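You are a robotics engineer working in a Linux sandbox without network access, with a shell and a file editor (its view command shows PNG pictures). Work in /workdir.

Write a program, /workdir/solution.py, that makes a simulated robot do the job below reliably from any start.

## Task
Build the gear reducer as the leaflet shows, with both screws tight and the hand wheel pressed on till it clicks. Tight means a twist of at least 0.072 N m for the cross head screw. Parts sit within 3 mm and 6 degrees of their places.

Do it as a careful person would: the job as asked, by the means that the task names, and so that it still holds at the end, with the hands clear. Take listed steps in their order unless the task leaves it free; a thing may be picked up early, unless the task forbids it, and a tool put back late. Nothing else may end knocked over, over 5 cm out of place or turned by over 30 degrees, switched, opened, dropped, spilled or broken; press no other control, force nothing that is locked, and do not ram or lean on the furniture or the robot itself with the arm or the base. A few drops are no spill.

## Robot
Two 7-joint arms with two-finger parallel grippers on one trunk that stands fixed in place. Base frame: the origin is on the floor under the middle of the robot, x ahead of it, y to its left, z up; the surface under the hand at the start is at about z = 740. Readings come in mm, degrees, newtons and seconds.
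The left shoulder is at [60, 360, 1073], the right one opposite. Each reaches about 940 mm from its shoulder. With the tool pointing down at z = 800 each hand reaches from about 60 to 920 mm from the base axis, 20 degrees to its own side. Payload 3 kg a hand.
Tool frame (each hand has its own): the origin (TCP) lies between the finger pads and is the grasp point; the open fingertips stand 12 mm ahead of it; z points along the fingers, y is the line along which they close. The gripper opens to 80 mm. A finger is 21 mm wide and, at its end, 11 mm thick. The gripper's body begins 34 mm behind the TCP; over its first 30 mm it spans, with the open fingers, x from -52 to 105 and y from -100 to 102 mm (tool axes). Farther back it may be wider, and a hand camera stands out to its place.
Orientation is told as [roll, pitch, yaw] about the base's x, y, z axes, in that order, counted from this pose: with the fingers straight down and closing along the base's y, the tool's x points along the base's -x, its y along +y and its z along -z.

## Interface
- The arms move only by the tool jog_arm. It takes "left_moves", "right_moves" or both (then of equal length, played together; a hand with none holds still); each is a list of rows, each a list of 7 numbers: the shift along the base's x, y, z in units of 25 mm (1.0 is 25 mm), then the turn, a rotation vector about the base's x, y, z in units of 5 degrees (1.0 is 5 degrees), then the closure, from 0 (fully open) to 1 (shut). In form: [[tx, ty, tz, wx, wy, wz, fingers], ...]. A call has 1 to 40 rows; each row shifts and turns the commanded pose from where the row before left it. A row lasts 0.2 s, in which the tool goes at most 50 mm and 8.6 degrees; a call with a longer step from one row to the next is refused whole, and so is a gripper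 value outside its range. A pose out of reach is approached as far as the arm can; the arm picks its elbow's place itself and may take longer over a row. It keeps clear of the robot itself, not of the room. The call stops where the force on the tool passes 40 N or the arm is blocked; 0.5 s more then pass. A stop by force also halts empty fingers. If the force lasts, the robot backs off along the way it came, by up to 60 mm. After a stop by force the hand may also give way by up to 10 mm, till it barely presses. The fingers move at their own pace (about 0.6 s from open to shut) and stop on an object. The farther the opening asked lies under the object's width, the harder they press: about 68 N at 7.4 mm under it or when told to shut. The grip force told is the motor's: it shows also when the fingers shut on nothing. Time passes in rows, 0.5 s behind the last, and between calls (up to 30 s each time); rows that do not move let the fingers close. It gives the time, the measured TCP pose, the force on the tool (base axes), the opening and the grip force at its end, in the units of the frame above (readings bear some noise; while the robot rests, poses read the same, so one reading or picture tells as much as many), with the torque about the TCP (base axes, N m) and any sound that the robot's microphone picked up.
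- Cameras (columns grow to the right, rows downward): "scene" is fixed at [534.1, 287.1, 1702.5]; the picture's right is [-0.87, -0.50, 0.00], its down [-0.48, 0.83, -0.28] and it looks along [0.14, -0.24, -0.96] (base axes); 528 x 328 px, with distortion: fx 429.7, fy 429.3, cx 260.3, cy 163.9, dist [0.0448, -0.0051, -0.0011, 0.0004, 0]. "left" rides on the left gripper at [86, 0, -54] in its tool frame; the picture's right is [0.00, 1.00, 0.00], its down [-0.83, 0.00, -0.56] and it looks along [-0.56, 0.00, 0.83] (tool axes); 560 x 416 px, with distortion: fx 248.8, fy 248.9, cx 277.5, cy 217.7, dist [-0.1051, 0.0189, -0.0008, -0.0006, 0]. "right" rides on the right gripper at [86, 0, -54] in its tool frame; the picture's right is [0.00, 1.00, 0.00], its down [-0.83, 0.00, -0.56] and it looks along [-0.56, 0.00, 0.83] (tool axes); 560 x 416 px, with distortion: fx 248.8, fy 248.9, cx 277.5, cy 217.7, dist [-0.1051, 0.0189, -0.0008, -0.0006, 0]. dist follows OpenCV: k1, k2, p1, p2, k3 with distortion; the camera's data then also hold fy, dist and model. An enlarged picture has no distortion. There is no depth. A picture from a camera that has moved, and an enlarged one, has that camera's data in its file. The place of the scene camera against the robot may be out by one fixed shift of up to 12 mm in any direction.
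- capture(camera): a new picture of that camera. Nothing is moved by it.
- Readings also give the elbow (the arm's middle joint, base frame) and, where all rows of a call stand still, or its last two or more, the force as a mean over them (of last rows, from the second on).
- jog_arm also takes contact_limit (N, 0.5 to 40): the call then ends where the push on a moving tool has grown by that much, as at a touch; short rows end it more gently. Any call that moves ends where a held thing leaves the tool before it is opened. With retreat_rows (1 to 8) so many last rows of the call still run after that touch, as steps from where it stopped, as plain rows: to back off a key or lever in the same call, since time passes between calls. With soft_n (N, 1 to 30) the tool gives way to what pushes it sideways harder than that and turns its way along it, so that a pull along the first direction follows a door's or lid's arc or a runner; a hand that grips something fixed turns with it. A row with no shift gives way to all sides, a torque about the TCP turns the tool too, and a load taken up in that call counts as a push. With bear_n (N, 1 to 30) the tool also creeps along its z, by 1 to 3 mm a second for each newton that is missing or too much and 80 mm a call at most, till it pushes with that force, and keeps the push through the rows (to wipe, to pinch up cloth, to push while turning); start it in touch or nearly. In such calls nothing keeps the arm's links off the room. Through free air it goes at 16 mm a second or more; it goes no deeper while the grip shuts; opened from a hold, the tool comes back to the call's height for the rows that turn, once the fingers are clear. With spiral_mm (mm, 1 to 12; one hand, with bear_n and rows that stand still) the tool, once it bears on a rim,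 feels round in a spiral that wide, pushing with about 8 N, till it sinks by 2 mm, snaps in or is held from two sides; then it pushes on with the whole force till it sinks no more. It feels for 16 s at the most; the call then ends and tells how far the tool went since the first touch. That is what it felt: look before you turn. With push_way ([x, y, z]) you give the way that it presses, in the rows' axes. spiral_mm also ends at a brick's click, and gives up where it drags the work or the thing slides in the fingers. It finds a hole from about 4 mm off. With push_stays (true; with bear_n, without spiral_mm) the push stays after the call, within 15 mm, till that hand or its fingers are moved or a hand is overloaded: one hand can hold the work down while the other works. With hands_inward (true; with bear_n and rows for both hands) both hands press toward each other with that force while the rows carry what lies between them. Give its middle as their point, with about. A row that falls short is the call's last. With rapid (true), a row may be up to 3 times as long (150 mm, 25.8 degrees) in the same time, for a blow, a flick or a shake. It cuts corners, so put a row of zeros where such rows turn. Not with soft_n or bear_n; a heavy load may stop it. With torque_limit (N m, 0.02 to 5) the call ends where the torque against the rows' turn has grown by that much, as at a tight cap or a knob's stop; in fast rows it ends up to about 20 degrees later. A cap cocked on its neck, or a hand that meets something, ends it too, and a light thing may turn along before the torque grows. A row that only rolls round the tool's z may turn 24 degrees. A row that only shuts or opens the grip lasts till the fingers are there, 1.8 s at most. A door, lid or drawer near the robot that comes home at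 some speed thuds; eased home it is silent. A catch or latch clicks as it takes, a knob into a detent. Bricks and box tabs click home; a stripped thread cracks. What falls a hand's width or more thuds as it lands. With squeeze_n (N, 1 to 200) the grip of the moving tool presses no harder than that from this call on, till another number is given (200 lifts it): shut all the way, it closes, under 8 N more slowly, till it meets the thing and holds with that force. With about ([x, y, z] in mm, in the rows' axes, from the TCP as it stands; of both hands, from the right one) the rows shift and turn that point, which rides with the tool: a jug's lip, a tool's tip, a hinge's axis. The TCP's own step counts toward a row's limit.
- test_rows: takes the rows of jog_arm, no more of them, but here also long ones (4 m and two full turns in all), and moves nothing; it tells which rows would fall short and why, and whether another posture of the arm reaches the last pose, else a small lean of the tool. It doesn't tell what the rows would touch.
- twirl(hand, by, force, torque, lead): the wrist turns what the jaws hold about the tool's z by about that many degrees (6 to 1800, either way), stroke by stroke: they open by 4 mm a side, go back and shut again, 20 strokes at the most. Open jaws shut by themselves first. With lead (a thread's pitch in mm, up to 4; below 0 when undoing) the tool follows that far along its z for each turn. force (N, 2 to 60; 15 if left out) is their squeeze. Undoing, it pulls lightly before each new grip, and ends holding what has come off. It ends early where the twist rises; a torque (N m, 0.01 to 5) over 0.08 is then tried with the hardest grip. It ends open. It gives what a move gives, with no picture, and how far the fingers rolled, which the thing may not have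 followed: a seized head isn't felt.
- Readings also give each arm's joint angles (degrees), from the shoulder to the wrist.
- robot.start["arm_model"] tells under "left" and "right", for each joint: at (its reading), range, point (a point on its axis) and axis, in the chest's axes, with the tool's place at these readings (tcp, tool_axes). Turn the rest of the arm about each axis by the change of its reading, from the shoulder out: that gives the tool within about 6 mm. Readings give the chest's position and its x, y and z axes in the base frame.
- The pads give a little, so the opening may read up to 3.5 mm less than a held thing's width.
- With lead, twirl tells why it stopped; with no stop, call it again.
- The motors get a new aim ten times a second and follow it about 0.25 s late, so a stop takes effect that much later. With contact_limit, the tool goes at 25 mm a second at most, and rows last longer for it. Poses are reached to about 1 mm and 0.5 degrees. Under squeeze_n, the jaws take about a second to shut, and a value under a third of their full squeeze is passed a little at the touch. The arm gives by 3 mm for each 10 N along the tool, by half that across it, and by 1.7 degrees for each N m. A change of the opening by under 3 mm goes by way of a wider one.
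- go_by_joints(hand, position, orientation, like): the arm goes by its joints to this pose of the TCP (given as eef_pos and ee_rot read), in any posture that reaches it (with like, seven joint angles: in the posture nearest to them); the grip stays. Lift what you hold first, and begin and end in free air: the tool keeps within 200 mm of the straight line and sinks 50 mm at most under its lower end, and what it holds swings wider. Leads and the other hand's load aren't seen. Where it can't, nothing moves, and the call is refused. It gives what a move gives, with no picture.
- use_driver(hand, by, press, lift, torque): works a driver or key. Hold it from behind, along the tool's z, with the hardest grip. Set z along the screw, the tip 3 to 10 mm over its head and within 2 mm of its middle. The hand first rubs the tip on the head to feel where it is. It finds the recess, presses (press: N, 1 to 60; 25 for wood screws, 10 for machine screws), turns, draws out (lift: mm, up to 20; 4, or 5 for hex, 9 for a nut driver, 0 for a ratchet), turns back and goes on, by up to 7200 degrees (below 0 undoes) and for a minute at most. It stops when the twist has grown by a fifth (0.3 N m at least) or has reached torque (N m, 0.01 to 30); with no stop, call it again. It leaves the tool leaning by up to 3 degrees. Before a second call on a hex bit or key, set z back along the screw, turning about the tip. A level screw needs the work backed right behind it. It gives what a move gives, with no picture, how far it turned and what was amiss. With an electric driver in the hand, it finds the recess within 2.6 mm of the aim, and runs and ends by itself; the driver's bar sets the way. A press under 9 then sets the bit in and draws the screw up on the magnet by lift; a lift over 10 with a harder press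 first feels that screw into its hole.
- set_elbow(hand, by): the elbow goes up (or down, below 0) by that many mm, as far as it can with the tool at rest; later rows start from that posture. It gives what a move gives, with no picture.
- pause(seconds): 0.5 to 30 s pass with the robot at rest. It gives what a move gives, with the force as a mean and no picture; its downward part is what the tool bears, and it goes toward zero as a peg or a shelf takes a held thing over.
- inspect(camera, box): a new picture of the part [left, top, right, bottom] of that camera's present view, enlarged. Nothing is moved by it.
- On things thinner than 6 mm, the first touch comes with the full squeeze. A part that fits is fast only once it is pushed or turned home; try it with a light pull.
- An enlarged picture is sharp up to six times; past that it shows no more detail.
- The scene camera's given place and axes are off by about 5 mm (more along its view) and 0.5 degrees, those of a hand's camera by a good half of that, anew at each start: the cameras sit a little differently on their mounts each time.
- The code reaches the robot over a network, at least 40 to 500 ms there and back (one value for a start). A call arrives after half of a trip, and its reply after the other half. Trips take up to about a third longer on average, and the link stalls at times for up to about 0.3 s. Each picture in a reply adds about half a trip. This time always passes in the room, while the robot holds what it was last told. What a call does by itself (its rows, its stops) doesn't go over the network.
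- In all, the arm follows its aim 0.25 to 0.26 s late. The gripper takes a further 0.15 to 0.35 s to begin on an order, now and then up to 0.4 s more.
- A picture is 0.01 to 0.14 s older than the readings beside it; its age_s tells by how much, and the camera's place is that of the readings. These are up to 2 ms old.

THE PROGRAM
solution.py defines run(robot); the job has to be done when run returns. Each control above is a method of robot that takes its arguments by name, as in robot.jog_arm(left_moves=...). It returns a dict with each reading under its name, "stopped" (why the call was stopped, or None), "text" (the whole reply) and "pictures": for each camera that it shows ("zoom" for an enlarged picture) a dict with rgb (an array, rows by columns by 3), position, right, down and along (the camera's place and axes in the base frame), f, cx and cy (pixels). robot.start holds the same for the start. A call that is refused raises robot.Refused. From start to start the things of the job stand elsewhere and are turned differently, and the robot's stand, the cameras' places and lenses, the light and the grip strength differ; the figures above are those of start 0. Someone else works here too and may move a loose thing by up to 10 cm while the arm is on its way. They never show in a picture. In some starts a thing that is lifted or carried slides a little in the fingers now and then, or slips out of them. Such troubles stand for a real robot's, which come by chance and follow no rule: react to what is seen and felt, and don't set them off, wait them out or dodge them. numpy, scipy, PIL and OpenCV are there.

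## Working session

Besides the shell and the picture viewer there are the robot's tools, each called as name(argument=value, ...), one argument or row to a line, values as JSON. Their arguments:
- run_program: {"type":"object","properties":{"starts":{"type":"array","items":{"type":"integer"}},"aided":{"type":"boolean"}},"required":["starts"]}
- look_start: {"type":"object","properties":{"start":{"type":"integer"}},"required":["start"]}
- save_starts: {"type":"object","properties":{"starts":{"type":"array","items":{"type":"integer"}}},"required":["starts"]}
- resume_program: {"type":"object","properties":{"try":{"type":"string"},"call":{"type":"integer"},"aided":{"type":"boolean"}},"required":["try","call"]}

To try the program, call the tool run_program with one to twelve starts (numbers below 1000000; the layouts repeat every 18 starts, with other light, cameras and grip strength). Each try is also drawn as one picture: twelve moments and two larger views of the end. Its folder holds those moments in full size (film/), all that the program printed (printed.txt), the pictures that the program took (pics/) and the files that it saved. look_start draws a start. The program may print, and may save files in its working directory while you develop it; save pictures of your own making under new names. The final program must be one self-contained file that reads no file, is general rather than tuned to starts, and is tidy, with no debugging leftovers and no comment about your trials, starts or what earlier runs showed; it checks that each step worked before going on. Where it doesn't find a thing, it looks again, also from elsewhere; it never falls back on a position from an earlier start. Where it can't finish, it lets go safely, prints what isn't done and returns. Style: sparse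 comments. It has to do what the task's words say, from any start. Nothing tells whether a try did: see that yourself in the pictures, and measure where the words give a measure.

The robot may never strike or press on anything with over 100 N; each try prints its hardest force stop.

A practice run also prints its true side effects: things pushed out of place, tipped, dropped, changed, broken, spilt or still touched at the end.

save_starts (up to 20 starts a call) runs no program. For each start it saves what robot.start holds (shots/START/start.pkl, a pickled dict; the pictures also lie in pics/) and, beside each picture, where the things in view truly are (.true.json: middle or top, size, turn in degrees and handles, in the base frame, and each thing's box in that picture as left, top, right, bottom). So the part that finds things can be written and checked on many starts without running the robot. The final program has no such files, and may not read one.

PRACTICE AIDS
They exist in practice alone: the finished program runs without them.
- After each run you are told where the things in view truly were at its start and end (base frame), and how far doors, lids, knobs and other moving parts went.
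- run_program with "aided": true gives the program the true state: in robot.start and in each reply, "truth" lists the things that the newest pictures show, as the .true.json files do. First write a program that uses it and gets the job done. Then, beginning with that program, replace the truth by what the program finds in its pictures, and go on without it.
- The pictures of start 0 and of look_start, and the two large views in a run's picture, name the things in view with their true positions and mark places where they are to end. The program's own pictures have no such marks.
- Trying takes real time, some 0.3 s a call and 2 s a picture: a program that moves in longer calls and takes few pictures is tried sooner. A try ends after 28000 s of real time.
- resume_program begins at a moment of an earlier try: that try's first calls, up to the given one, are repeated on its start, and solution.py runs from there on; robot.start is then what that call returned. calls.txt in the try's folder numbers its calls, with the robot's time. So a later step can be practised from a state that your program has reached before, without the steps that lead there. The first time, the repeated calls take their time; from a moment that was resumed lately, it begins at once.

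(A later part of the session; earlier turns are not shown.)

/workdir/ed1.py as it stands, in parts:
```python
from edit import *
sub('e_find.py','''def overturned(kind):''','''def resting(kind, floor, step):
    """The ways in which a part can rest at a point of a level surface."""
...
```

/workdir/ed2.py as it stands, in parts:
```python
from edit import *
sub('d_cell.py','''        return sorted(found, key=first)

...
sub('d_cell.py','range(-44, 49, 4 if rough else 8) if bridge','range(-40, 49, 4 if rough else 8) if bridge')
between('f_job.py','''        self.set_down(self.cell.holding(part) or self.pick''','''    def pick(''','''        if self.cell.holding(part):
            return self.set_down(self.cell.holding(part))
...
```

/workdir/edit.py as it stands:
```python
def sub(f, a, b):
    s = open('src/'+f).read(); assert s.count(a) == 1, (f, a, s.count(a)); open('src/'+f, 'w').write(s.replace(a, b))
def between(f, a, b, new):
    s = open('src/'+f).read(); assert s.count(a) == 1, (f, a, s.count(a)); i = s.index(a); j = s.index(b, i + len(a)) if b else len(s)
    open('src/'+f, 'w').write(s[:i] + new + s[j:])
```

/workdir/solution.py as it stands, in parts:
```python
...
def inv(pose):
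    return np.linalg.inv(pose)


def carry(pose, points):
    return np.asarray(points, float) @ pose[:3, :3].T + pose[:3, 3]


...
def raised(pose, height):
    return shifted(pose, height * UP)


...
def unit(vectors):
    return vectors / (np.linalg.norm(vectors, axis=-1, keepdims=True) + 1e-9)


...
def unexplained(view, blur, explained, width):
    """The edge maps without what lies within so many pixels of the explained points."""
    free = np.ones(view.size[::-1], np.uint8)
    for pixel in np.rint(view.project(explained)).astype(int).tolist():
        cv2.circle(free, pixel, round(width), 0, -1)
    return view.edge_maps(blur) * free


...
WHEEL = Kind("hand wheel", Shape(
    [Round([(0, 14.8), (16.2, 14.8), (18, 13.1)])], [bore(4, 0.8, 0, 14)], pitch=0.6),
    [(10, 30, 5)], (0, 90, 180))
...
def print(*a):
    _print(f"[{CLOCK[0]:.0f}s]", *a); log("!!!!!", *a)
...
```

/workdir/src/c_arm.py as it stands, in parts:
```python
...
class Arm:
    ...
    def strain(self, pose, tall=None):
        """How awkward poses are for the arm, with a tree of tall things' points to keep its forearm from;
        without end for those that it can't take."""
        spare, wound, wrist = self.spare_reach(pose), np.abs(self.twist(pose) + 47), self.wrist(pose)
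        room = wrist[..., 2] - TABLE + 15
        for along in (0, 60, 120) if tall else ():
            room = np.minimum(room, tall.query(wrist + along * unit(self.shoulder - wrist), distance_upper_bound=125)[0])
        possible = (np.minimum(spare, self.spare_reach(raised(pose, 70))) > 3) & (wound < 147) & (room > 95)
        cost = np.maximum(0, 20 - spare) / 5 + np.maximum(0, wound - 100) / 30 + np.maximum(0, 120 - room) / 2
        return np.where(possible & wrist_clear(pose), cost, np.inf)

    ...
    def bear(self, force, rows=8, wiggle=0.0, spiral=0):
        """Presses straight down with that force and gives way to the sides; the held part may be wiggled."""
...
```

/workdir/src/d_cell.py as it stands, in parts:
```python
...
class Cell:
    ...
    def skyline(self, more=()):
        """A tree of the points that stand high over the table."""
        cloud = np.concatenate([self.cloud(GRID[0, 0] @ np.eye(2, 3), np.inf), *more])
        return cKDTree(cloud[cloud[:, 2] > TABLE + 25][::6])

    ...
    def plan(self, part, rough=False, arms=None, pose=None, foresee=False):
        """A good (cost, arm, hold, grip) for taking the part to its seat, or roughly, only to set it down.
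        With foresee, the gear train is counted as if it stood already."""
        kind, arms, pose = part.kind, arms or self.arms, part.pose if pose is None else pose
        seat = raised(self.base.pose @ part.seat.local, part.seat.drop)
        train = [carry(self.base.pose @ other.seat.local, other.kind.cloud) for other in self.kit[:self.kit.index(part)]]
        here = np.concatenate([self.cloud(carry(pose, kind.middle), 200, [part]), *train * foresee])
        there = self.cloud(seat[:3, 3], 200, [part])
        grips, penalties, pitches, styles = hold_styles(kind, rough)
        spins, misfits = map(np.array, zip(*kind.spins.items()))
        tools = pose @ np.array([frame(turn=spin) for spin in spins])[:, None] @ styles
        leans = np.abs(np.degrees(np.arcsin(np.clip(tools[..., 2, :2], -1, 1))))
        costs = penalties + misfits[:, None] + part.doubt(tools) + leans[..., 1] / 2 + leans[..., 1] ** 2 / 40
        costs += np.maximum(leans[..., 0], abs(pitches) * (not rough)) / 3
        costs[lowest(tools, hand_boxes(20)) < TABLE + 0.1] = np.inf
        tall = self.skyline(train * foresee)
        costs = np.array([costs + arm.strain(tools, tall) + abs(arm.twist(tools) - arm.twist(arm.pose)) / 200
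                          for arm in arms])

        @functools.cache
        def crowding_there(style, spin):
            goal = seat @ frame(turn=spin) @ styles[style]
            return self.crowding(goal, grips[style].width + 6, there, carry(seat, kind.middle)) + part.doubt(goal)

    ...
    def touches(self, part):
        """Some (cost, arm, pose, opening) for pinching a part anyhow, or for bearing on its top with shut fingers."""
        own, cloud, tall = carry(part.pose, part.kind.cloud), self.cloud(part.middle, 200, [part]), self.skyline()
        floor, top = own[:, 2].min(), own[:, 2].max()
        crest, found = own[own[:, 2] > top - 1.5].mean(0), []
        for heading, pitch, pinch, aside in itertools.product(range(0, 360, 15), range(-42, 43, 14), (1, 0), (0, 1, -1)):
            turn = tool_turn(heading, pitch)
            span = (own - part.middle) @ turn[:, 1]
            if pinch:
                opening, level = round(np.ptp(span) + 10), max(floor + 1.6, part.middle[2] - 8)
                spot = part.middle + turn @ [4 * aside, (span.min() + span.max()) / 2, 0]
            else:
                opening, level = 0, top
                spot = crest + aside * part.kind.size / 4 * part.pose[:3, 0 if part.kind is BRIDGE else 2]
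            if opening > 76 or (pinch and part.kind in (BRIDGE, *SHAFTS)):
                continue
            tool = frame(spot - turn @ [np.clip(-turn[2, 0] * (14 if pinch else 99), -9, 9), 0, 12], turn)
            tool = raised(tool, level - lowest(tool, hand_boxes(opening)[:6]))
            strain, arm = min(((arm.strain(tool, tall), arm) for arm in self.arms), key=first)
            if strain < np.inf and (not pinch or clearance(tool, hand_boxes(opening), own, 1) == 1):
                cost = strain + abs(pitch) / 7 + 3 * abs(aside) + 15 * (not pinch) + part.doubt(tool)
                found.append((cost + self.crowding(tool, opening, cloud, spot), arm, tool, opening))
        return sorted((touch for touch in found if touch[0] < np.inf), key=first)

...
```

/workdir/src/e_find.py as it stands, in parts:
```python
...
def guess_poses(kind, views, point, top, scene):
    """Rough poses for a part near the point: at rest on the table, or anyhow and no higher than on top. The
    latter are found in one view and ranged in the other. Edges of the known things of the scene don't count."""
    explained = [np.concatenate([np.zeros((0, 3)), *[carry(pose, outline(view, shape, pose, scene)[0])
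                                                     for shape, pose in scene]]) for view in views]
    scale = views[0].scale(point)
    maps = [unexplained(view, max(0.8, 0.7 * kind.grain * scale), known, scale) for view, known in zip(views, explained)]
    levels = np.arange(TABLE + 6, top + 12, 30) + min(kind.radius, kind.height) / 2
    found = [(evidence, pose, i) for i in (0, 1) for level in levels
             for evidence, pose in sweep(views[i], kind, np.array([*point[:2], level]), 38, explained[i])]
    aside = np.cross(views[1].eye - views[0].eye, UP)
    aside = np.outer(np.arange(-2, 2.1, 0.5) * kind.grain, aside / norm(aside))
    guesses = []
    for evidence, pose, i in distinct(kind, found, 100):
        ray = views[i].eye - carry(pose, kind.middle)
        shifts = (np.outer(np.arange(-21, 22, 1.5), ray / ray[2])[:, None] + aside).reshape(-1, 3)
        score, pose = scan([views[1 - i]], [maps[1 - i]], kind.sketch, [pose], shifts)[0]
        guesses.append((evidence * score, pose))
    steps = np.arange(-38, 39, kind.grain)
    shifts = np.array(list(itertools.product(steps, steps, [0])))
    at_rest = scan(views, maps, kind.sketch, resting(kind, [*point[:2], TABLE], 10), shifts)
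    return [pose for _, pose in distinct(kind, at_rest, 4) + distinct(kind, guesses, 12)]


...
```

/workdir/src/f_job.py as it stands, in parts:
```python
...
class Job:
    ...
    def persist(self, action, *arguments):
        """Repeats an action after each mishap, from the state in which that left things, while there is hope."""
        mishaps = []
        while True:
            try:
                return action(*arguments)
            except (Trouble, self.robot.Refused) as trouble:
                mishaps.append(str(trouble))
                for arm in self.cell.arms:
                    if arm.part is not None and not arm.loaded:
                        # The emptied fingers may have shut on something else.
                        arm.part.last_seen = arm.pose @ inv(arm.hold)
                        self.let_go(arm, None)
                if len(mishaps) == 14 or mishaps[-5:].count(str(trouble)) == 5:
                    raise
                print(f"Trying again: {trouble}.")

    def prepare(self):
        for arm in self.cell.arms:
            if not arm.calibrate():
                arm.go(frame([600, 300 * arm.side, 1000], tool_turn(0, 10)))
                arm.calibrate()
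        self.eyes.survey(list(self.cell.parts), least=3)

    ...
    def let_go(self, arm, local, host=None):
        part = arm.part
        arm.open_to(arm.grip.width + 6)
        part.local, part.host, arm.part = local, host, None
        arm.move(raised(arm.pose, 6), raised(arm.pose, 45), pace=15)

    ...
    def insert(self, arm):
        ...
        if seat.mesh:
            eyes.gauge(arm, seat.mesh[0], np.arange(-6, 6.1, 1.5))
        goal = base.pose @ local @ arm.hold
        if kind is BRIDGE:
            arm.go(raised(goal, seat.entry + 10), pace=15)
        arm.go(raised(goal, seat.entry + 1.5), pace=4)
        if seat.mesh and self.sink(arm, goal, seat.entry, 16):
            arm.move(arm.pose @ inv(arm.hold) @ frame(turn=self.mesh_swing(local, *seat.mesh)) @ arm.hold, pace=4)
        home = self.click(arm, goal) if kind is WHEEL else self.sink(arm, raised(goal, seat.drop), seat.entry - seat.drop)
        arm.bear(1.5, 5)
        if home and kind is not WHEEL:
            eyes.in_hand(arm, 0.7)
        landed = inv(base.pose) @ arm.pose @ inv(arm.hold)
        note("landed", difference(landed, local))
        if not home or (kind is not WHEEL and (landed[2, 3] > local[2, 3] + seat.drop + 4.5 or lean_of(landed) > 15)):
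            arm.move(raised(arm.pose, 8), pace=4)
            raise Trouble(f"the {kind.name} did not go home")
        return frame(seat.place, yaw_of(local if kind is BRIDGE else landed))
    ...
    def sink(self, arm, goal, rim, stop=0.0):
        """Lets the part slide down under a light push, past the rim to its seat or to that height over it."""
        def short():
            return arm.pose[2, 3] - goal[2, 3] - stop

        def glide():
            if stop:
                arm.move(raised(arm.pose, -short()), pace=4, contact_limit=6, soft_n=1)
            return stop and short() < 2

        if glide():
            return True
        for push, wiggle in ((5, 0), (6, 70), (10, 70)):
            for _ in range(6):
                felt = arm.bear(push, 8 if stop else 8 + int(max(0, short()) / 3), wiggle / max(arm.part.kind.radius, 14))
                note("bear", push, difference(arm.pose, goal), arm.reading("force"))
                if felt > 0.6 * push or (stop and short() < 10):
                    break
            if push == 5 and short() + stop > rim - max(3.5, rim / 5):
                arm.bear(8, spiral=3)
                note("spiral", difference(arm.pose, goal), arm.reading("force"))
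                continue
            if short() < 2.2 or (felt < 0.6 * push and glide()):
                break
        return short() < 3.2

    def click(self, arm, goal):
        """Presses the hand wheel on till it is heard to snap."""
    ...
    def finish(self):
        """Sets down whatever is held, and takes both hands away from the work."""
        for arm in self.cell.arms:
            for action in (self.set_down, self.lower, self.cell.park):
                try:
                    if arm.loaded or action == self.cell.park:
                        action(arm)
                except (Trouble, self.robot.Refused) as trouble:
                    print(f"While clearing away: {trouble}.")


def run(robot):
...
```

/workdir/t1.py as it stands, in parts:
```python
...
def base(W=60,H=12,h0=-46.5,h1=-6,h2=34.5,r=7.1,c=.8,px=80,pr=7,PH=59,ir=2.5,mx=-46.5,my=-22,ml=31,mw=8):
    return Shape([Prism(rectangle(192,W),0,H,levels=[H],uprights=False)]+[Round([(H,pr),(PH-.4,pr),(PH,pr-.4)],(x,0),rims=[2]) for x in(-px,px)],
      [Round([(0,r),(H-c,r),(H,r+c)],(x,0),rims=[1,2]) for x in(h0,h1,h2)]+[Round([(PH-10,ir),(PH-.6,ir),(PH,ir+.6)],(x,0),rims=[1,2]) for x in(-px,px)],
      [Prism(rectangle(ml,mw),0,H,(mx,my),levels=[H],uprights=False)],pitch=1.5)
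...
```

```bash
cd /workdir && python3 - <<'E'
from edit import *
sub('c_arm.py','''            room = np.minimum(room, tall.query(wrist + along * unit(self.shoulder - wrist), distance_upper_bound=125)[0])
''','''            forearm = wrist + along * unit(self.shoulder - wrist)
            room = np.minimum(room, tall.query(forearm, distance_upper_bound=125)[0])
''')
sub('d_cell.py','''        train = [carry(self.base.pose @ other.seat.local, other.kind.cloud) for other in self.kit[:self.kit.index(part)]]
''','''        earlier = self.kit[:self.kit.index(part)] if foresee else []
        train = [carry(self.base.pose @ other.seat.local, other.kind.cloud) for other in earlier]
''')
sub('d_cell.py','*train * foresee])','*train])')
sub('d_cell.py','self.skyline(train * foresee)','self.skyline(train)')
sub('d_cell.py','''        for heading, pitch, pinch, aside in itertools.product(range(0, 360, 15), range(-42, 43, 14), (1, 0), (0, 1, -1)):
''','''        styles = itertools.product(range(0, 360, 15), range(-42, 43, 14), (True, False), (0, 1, -1))
        for heading, pitch, pinch, aside in styles:
''')
sub('e_find.py','''    maps = [unexplained(view, max(0.8, 0.7 * kind.grain * scale), known, scale) for view, known in zip(views, explained)]
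''','''    blur = max(0.8, 0.7 * kind.grain * scale)
    maps = [unexplained(view, blur, known, scale) for view, known in zip(views, explained)]
''')
sub('f_job.py','''        home = self.click(arm, goal) if kind is WHEEL else self.sink(arm, raised(goal, seat.drop), seat.entry - seat.drop)
''','''        if kind is WHEEL:
            home = self.click(arm, goal)
        else:
            home = self.sink(arm, raised(goal, seat.drop), seat.entry - seat.drop)
''')
sub('f_job.py','''                felt = arm.bear(push, 8 if stop else 8 + int(max(0, short()) / 3), wiggle / max(arm.part.kind.radius, 14))
''','''                rows = 8 if stop else 8 + int(max(0, short()) / 3)
                felt = arm.bear(push, rows, wiggle / max(arm.part.kind.radius, 14))
''')
between('f_job.py','''                for arm in self.cell.arms:
                    if arm.part is not None and not arm.loaded:''','''                if len(mishaps) == 14''','''                self.take_losses()
''')
sub('f_job.py','''    def prepare(self):''','''    def take_losses(self):
        """Notes where a part has slipped out, and opens the fingers there: they may have shut on something else."""
        for arm in self.cell.arms:
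            if arm.part is not None and not arm.loaded:
                arm.part.last_seen = arm.pose @ inv(arm.hold)
                self.let_go(arm, None)

    def prepare(self):''')
sub('f_job.py','''                    print(f"While clearing away: {trouble}.")
''','''                    print(f"While clearing away: {trouble}.")
                    self.take_losses()
''')
E
sed -n '/def persist/,/def prepare/p' src/f_job.py; python3 strip.py; cp solution.py clean_v1.py; grep -n "note(\|dev\|pickle\|open(" solution.py; python3 -c "import solution"
```

```text
    def persist(self, action, *arguments):
        """Repeats an action after each mishap, from the state in which that left things, while there is hope."""
        mishaps = []
        while True:
            try:
                return action(*arguments)
            except (Trouble, self.robot.Refused) as trouble:
                mishaps.append(str(trouble))
                self.take_losses()
                if len(mishaps) == 14 or mishaps[-5:].count(str(trouble)) == 5:
                    raise
                print(f"Trying again: {trouble}.")

    def take_losses(self):
        """Notes where a part has slipped out, and opens the fingers there: they may have shut on something else."""
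        for arm in self.cell.arms:
            if arm.part is not None and not arm.loaded:
                arm.part.last_seen = arm.pose @ inv(arm.hold)
                self.let_go(arm, None)

    def prepare(self):
unused in lines {'hollow', 'eye'}
unused in lines {'hollow', 'eye'}
2085 lines
```

run_program(
  starts=[500,501,502,503,504,505],
)

```text
start 500: the program ran to its end; ended at 798 s after 358 calls; force stops 1, the hardest at 40 N; side effects: none; picture: runs/039_start500/film.png
truly, at the start (base frame, mm): reducer base middle [688.0, 63.0, 769.0], turned -57.0 degrees; flanged bush middle [702.0, 224.0, 748.0], turned -93.0 degrees; input shaft middle [896.0, 336.0, 783.0], turned -119.0 degrees; flanged bush middle [712.0, 269.0, 748.0], turned -92.0 degrees; short shaft middle [875.0, 299.0, 774.0], turned -119.0 degrees; flanged bush middle [682.0, 369.0, 748.0], turned -61.0 degrees; short shaft middle [854.0, 262.0, 774.0], turned -119.0 degrees; pinion gear middle [575.0, 174.0, 757.0], turned -65.0 degrees; double gear middle [602.0, 301.0, 757.0], turned -73.0 degrees; gear spacer middle [694.0, -96.0, 747.0], turned -119.0 degrees; output gear middle [626.0, -216.0, 751.0], turned -59.0 degrees; bearing bridge middle [852.0, 17.0, 758.0], turned -102.0 degrees; cross head screw middle [811.0, 187.0, 757.0], turned -119.0 degrees; hand wheel middle [705.0, -141.0, 749.0], turned -94.0 degrees; cross screwdriver middle [798.0, -316.0, 755.0], turned 14.0 degrees
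truly, at the end (base frame, mm): reducer base middle [692.0, 63.0, 769.0], turned -60.0 degrees; flanged bush middle [669.0, 103.0, 754.0], turned -115.0 degrees; input shaft middle [669.0, 103.0, 789.0], turned -175.0 degrees; flanged bush middle [689.0, 68.0, 754.0], turned -101.0 degrees; short shaft middle [689.0, 68.0, 780.0], turned -60.0 degrees; flanged bush middle [709.0, 33.0, 754.0], turned -59.0 degrees; short shaft middle [709.0, 33.0, 780.0], turned -120.0 degrees; pinion gear middle [669.0, 103.0, 779.0], turned -59.0 degrees; double gear middle [689.0, 68.0, 779.0], turned -60.0 degrees; gear spacer middle [709.0, 33.0, 768.0], turned -129.0 degrees; output gear middle [709.0, 33.0, 786.0], turned -60.0 degrees; bearing bridge middle [692.0, 62.0, 803.0], turned -60.0 degrees; cross head screw middle [651.0, 132.0, 805.0], turned -79.0 degrees; cross head screw middle [732.0, -6.0, 806.0], turned -139.0 degrees; hand wheel middle [705.0, -141.0, 749.0], turned -94.0 degrees; cross screwdriver middle [798.0, -316.0, 755.0], turned 14.0 degrees
Trying again: the double gear is not where it was.
Trying again: the fingers have no proper hold of the screw.
Trying again: the fingers have no proper hold of the screw.
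Trying again: the fingers have no proper hold of the screw.
Trying again: the fingers have no proper hold of the screw.
Stopped, since the fingers have no proper hold of the screw. Not done: starting the first screw, tightening the second screw, tightening the first screw, pressing on the hand wheel.

start 501: the program ran to its end; ended at 1184 s after 466 calls; force stops 0; side effects: none; picture: runs/039_start501/film.png
truly, at the start (base frame, mm): reducer base middle [661.0, 57.0, 769.0], turned -111.0 degrees; flanged bush middle [749.0, 192.0, 748.0], turned -95.0 degrees; input shaft middle [811.0, 357.0, 783.0], turned -60.0 degrees; flanged bush middle [683.0, 250.0, 748.0], turned -85.0 degrees; short shaft middle [833.0, 320.0, 774.0], turned -60.0 degrees; flanged bush middle [704.0, 208.0, 748.0], turned -80.0 degrees; short shaft middle [854.0, 283.0, 774.0], turned -60.0 degrees; pinion gear middle [613.0, 256.0, 757.0], turned -54.0 degrees; double gear middle [661.0, 333.0, 757.0], turned -113.0 degrees; gear spacer middle [659.0, -112.0, 747.0], turned -67.0 degrees; output gear middle [664.0, -194.0, 751.0], turned -128.0 degrees; bearing bridge middle [840.0, 61.0, 758.0], turned -90.0 degrees; hand wheel middle [761.0, -91.0, 749.0], turned -78.0 degrees; cross screwdriver middle [720.0, -329.0, 755.0], turned 20.0 degrees; bridge rest middle [840.0, 61.0, 747.0], turned -90.0 degrees
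truly, at the end (base frame, mm): reducer base middle [666.0, 56.0, 769.0], turned -111.0 degrees; flanged bush middle [668.0, 62.0, 754.0], turned -111.0 degrees; input shaft middle [682.0, 99.0, 789.0], turned -112.0 degrees; flanged bush middle [654.0, 24.0, 754.0], turned -111.0 degrees; short shaft middle [668.0, 62.0, 780.0], turned -111.0 degrees; flanged bush middle [682.0, 99.0, 754.0], turned -82.0 degrees; short shaft middle [654.0, 24.0, 780.0], turned -64.0 degrees; pinion gear middle [682.0, 99.0, 779.0], turned -52.0 degrees; double gear middle [668.0, 62.0, 779.0], turned -171.0 degrees; gear spacer middle [654.0, 24.0, 768.0], turned -70.0 degrees; output gear middle [653.0, 24.0, 786.0], turned -65.0 degrees; bearing bridge middle [666.0, 56.0, 803.0], turned -111.0 degrees; cross head screw middle [695.0, 131.0, 803.0], turned -97.0 degrees; cross head screw middle [637.0, -18.0, 803.0], turned -131.0 degrees; hand wheel middle [683.0, 99.0, 823.0], turned -58.0 degrees; cross screwdriver middle [720.0, -329.0, 755.0], turned 20.0 degrees
Trying again: the output gear is not where it was.
The reducer is built.

start 502: the program ran to its end; ended at 1005 s after 466 calls; force stops 0; side effects: none; picture: runs/039_start502/film.png
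truly, at the start (base frame, mm): reducer base middle [710.0, 42.0, 769.0], turned -80.0 degrees; flanged bush middle [618.0, 138.0, 748.0], turned -128.0 degrees; input shaft middle [792.0, 375.0, 783.0], turned -69.0 degrees; flanged bush middle [692.0, 306.0, 748.0], turned -107.0 degrees; short shaft middle [808.0, 335.0, 774.0], turned -69.0 degrees; flanged bush middle [716.0, 235.0, 748.0], turned -56.0 degrees; short shaft middle [824.0, 295.0, 774.0], turned -69.0 degrees; pinion gear middle [567.0, 222.0, 757.0], turned -94.0 degrees; double gear middle [626.0, 306.0, 757.0], turned -121.0 degrees; gear spacer middle [784.0, 9.0, 747.0], turned -102.0 degrees; output gear middle [589.0, -119.0, 751.0], turned -121.0 degrees; bearing bridge middle [866.0, -2.0, 758.0], turned -107.0 degrees; cross head screw middle [840.0, 255.0, 757.0], turned -69.0 degrees; cross head screw middle [855.0, 215.0, 757.0], turned -69.0 degrees; hand wheel middle [721.0, -195.0, 749.0], turned -104.0 degrees; bridge rest middle [866.0, -2.0, 747.0], turned -107.0 degrees
truly, at the end (base frame, mm): reducer base middle [709.0, 41.0, 769.0], turned -82.0 degrees; flanged bush middle [702.0, 87.0, 754.0], turned -141.0 degrees; input shaft middle [702.0, 87.0, 789.0], turned -105.0 degrees; flanged bush middle [714.0, 7.0, 754.0], turned -170.0 degrees; short shaft middle [708.0, 47.0, 780.0], turned -85.0 degrees; flanged bush middle [708.0, 47.0, 754.0], turned -65.0 degrees; short shaft middle [714.0, 7.0, 780.0], turned -80.0 degrees; pinion gear middle [702.0, 87.0, 780.0], turned -99.0 degrees; double gear middle [708.0, 47.0, 779.0], turned -141.0 degrees; gear spacer middle [714.0, 8.0, 768.0], turned -29.0 degrees; output gear middle [714.0, 7.0, 786.0], turned -77.0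 degrees; bearing bridge middle [709.0, 41.0, 803.0], turned -82.0 degrees; cross head screw middle [697.0, 120.0, 803.0], turned 127.0 degrees; cross head screw middle [721.0, -38.0, 803.0], turned -122.0 degrees; hand wheel middle [702.0, 87.0, 823.0], turned -86.0 degrees; cross screwdriver middle [665.0, -330.0, 755.0], turned 16.0 degrees
The reducer is built.

start 503: the program ran to its end; ended at 1016 s after 485 calls; force stops 0; side effects: none; picture: runs/039_start503/film.png
truly, at the start (base frame, mm): reducer base middle [702.0, 72.0, 769.0], turned -63.0 degrees; flanged bush middle [723.0, 216.0, 748.0], turned -120.0 degrees; input shaft middle [814.0, 393.0, 783.0], turned -87.0 degrees; flanged bush middle [813.0, 165.0, 748.0], turned -94.0 degrees; short shaft middle [816.0, 350.0, 774.0], turned -87.0 degrees; flanged bush middle [728.0, 327.0, 748.0], turned -122.0 degrees; short shaft middle [818.0, 307.0, 774.0], turned -87.0 degrees; pinion gear middle [576.0, 139.0, 757.0], turned -125.0 degrees; double gear middle [605.0, 298.0, 757.0], turned -111.0 degrees; gear spacer middle [697.0, -92.0, 747.0], turned -75.0 degrees; output gear middle [661.0, -194.0, 751.0], turned -99.0 degrees; bearing bridge middle [820.0, 22.0, 758.0], turned -92.0 degrees; cross head screw middle [821.0, 264.0, 757.0], turned -87.0 degrees; cross head screw middle [823.0, 221.0, 757.0], turned -87.0 degrees; hand wheel middle [753.0, -114.0, 749.0], turned -123.0 degrees; cross screwdriver middle [711.0, -306.0, 755.0], turned -23.0 degrees
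truly, at the end (base frame, mm): reducer base middle [703.0, 70.0, 769.0], turned -62.0 degrees; flanged bush middle [680.0, 110.0, 754.0], turned -130.0 degrees; input shaft middle [681.0, 110.0, 789.0], turned -104.0 degrees; short shaft middle [699.0, 75.0, 780.0], turned -121.0 degrees; flanged bush middle [719.0, 39.0, 754.0], turned -176.0 degrees; short shaft middle [719.0, 39.0, 780.0], turned -116.0 degrees; pinion gear middle [680.0, 110.0, 780.0], turned -105.0 degrees; double gear middle [699.0, 75.0, 779.0], turned -121.0 degrees; gear spacer middle [719.0, 39.0, 768.0], turned -17.0 degrees; output gear middle [719.0, 39.0, 786.0], turned -57.0 degrees; bearing bridge middle [703.0, 69.0, 803.0], turned -62.0 degrees; cross head screw middle [665.0, 140.0, 803.0], turned -136.0 degrees; cross head screw middle [741.0, -1.0, 803.0], turned -77.0 degrees; hand wheel middle [681.0, 110.0, 823.0], turned -104.0 degrees; cross screwdriver middle [711.0, -306.0, 755.0], turned -23.0 degrees
Trying again: the double gear is not where it was.
Trying again: the screw slipped out of the fingers.
The reducer is built.

start 504: the program ran to its end; ended at 1057 s after 488 calls; force stops 0; side effects: none; picture: runs/039_start504/film.png
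truly, at the start (base frame, mm): reducer base middle [664.0, 52.0, 769.0], turned -68.0 degrees; flanged bush middle [777.0, 175.0, 748.0], turned -91.0 degrees; input shaft middle [786.0, 423.0, 783.0], turned -89.0 degrees; flanged bush middle [699.0, 258.0, 748.0], turned -72.0 degrees; short shaft middle [787.0, 380.0, 774.0], turned -89.0 degrees; flanged bush middle [722.0, 354.0, 748.0], turned -96.0 degrees; short shaft middle [788.0, 337.0, 774.0], turned -89.0 degrees; pinion gear middle [630.0, 214.0, 757.0], turned -68.0 degrees; double gear middle [627.0, 293.0, 757.0], turned -77.0 degrees; gear spacer middle [631.0, -164.0, 747.0], turned -53.0 degrees; output gear middle [597.0, -226.0, 751.0], turned -82.0 degrees; bearing bridge middle [799.0, -17.0, 758.0], turned -67.0 degrees; cross head screw middle [789.0, 294.0, 757.0], turned -89.0 degrees; cross head screw middle [790.0, 251.0, 757.0], turned -89.0 degrees; hand wheel middle [732.0, -154.0, 749.0], turned -80.0 degrees; bridge rest middle [799.0, -17.0, 747.0], turned -67.0 degrees
truly, at the end (base frame, mm): reducer base middle [662.0, 50.0, 769.0], turned -67.0 degrees; flanged bush middle [644.0, 92.0, 754.0], turned -98.0 degrees; input shaft middle [644.0, 92.0, 789.0], turned -116.0 degrees; short shaft middle [660.0, 56.0, 780.0], turned -126.0 degrees; flanged bush middle [676.0, 19.0, 754.0], turned 173.0 degrees; short shaft middle [676.0, 19.0, 780.0], turned -127.0 degrees; pinion gear middle [644.0, 92.0, 779.0], turned -173.0 degrees; double gear middle [660.0, 56.0, 779.0], turned -65.0 degrees; gear spacer middle [675.0, 18.0, 768.0], turned -10.0 degrees; output gear middle [676.0, 19.0, 786.0], turned -67.0 degrees; bearing bridge middle [663.0, 50.0, 803.0], turned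 -67.0 degrees; cross head screw middle [630.0, 124.0, 803.0], turned -163.0 degrees; cross head screw middle [694.0, -23.0, 803.0], turned -145.0 degrees; hand wheel middle [644.0, 92.0, 823.0], turned -56.0 degrees; cross screwdriver middle [786.0, -331.0, 755.0], turned -20.0 degrees; shaft holder middle [788.0, 338.0, 748.0], turned -89.0 degrees
Trying again: the pinion is not where it was.
Trying again: the pinion did not go home.
The reducer is built.

start 505: the program ran to its end; ended at 996 s after 461 calls; force stops 0; side effects: none; picture: runs/039_start505/film.png
truly, at the start (base frame, mm): reducer base middle [708.0, 22.0, 769.0], turned -78.0 degrees; flanged bush middle [724.0, 213.0, 748.0], turned -91.0 degrees; input shaft middle [830.0, 387.0, 783.0], turned -68.0 degrees; flanged bush middle [743.0, 161.0, 748.0], turned -81.0 degrees; short shaft middle [846.0, 347.0, 774.0], turned -68.0 degrees; flanged bush middle [713.0, 277.0, 748.0], turned -104.0 degrees; short shaft middle [863.0, 307.0, 774.0], turned -68.0 degrees; pinion gear middle [574.0, 84.0, 757.0], turned -119.0 degrees; double gear middle [671.0, 350.0, 757.0], turned -95.0 degrees; gear spacer middle [578.0, -92.0, 747.0], turned -67.0 degrees; output gear middle [646.0, -205.0, 751.0], turned -117.0 degrees; bearing bridge middle [862.0, 38.0, 758.0], turned -103.0 degrees; cross head screw middle [879.0, 268.0, 757.0], turned -68.0 degrees; cross head screw middle [895.0, 228.0, 757.0], turned -68.0 degrees; hand wheel middle [622.0, -45.0, 749.0], turned -75.0 degrees; cross screwdriver middle [829.0, -228.0, 755.0], turned -18.0 degrees
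truly, at the end (base frame, mm): reducer base middle [706.0, 23.0, 769.0], turned -80.0 degrees; flanged bush middle [705.0, 28.0, 754.0], turned -110.0 degrees; input shaft middle [698.0, 68.0, 789.0], turned -88.0 degrees; flanged bush middle [698.0, 68.0, 754.0], turned -117.0 degrees; short shaft middle [705.0, 28.0, 780.0], turned -80.0 degrees; flanged bush middle [712.0, -11.0, 754.0], turned -135.0 degrees; short shaft middle [712.0, -11.0, 780.0], turned -75.0 degrees; pinion gear middle [698.0, 68.0, 780.0], turned -91.0 degrees; double gear middle [706.0, 28.0, 779.0], turned -142.0 degrees; gear spacer middle [712.0, -11.0, 768.0], turned -47.0 degrees; output gear middle [712.0, -11.0, 786.0], turned -75.0 degrees; bearing bridge middle [706.0, 22.0, 803.0], turned -80.0 degrees; cross head screw middle [693.0, 102.0, 803.0], turned -130.0 degrees; cross head screw middle [720.0, -56.0, 803.0], turned -127.0 degrees; hand wheel middle [698.0, 68.0, 823.0], turned -74.0 degrees
The reducer is built.
```

```bash
cd /workdir; ls runs/039_start500/ runs/039_start500/film; tail -75 runs/039_start500/calls.txt | cut -c1-260; ls runs/039_start500/pics | tail -24
```

```text
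runs/039_start500/:
calls.txt
film
film.png
pics
printed.txt
solution.py

runs/039_start500/film:
00_0s.png
01_25s.png
02_82s.png
03_112s.png
04_146s.png
05_187s.png
06_250s.png
07_315s.png
08_399s.png
09_508s.png
10_667s.png
11_798s.png
284 656.6 s inspect
285 659.4 s jog_arm
286 662.2 s jog_arm
287 664.0 s jog_arm
288 664.3 s inspect
289 666.5 s jog_arm
290 668.5 s jog_arm
291 668.8 s inspect
292 674.2 s jog_arm
293 674.5 s inspect
294 677.7 s jog_arm
295 678.7 s jog_arm
296 680.3 s jog_arm
297 681.2 s jog_arm
298 683.8 s jog_arm
299 685.0 s jog_arm
300 692.0 s jog_arm
301 693.8 s jog_arm
302 694.7 s jog_arm
303 701.3 s jog_arm
304 703.1 s jog_arm
305 704.1 s jog_arm
306 706.9 s jog_arm
307 708.7 s jog_arm
308 710.5 s jog_arm
309 710.8 s inspect
310 713.8 s jog_arm
311 714.1 s inspect
312 717.2 s jog_arm
313 718.2 s jog_arm
314 719.8 s jog_arm
315 720.8 s jog_arm
316 723.4 s jog_arm
317 724.4 s jog_arm
318 727.4 s jog_arm
319 729.2 s jog_arm
320 730.2 s jog_arm
321 733.0 s jog_arm
322 735.0 s jog_arm
323 735.9 s jog_arm
324 738.7 s jog_arm
325 740.5 s jog_arm
326 742.3 s jog_arm
327 742.6 s inspect
328 745.6 s jog_arm
329 745.9 s inspect
330 749.1 s jog_arm
331 750.1 s jog_arm
332 751.7 s jog_arm
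333 752.7 s jog_arm
334 755.6 s jog_arm
335 757.6 s jog_arm
336 759.4 s jog_arm
337 759.7 s inspect
338 762.7 s jog_arm
339 763.0 s inspect
340 766.0 s jog_arm
341 766.9 s jog_arm
342 768.5 s jog_arm
343 769.5 s jog_arm
344 772.5 s jog_arm
345 774.2 s jog_arm
346 776.0 s jog_arm
347 776.3 s inspect
348 779.3 s jog_arm
349 779.6 s inspect
350 782.5 s jog_arm
351 783.5 s jog_arm
352 784.9 s jog_arm
353 785.9 s jog_arm
354 788.5 s jog_arm
355 790.3 s jog_arm
356 792.1 s jog_arm
357 792.4 s inspect
358 797.6 s jog_arm
330_zoom.json
330_zoom.png
334_zoom.json
334_zoom.png
336_zoom.json
336_zoom.png
353_zoom.json
353_zoom.png
355_zoom.json
355_zoom.png
372_zoom.json
372_zoom.png
374_zoom.json
374_zoom.png
382_zoom.json
382_zoom.png
384_zoom.json
384_zoom.png
392_zoom.json
392_zoom.png
394_zoom.json
394_zoom.png
403_zoom.json
403_zoom.png
```

```bash
cd /workdir && ls && wc -l src/*.py solution.py && cat build.sh && cat exp0.py
```

```text
__pycache__
build.sh
cache
cases.py
clean.py
clean_v1.py
dev.py
dv.py
ed1.py
ed2.py
edit.py
ex.py
exp.py
exp0.py
exp1.py
exp2.py
exp3.py
exp4.py
exp5.py
exp6.py
exp_head.py
exp_tail.py
he.pkl
lg.sh
lib0.py
log.txt
o0.txt
o1.txt
o2.txt
o30.txt
old_solution.py
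oracle.pkl
oracle.py
ov.py
pics
rep50.py
runs
sheet.py
shots
solution.py
src
src_bak1
src_bak2
src_bak3
src_bak4
src_bak5
src_bak6
start0
strip.py
sv.py
t1.py
t10.py
t11.py
t12.py
t13.py
t14.py
t15.py
t16.py
t17.py
t18.py
t19.py
t2.py
t20.py
t21.py
t22.py
t23.py
t24.py
t25.py
t26.py
t27.py
t27a.py
t28.py
t29.py
t3.py
t30.py
t31.py
t32.py
t33.py
t34.py
t35.py
t36.py
t37.py
t38.py
t39.py
t4.py
t40.py
t41.py
t42.py
t43.py
t44.py
t45.py
t46.py
t47.py
t48.py
t5.py
t50.py
t6.py
t7.py
t8.py
t9.py
tab.py
   463 src/a_geom.py
   243 src/b_parts.py
   204 src/c_arm.py
   329 src/d_cell.py
   482 src/e_find.py
   390 src/f_job.py
  2084 solution.py
  4195 total
#!/bin/bash
cd /workdir; cat src/[a-y]_*.py dev.py > solution.py
if [ -n "$2" ]; then echo "STATE = '$(base64 -w0 $2)'" >> solution.py; else echo "STATE = None" >> solution.py; fi
cat ${1:-exp.py} >> solution.py; python3 -m py_compile solution.py
```

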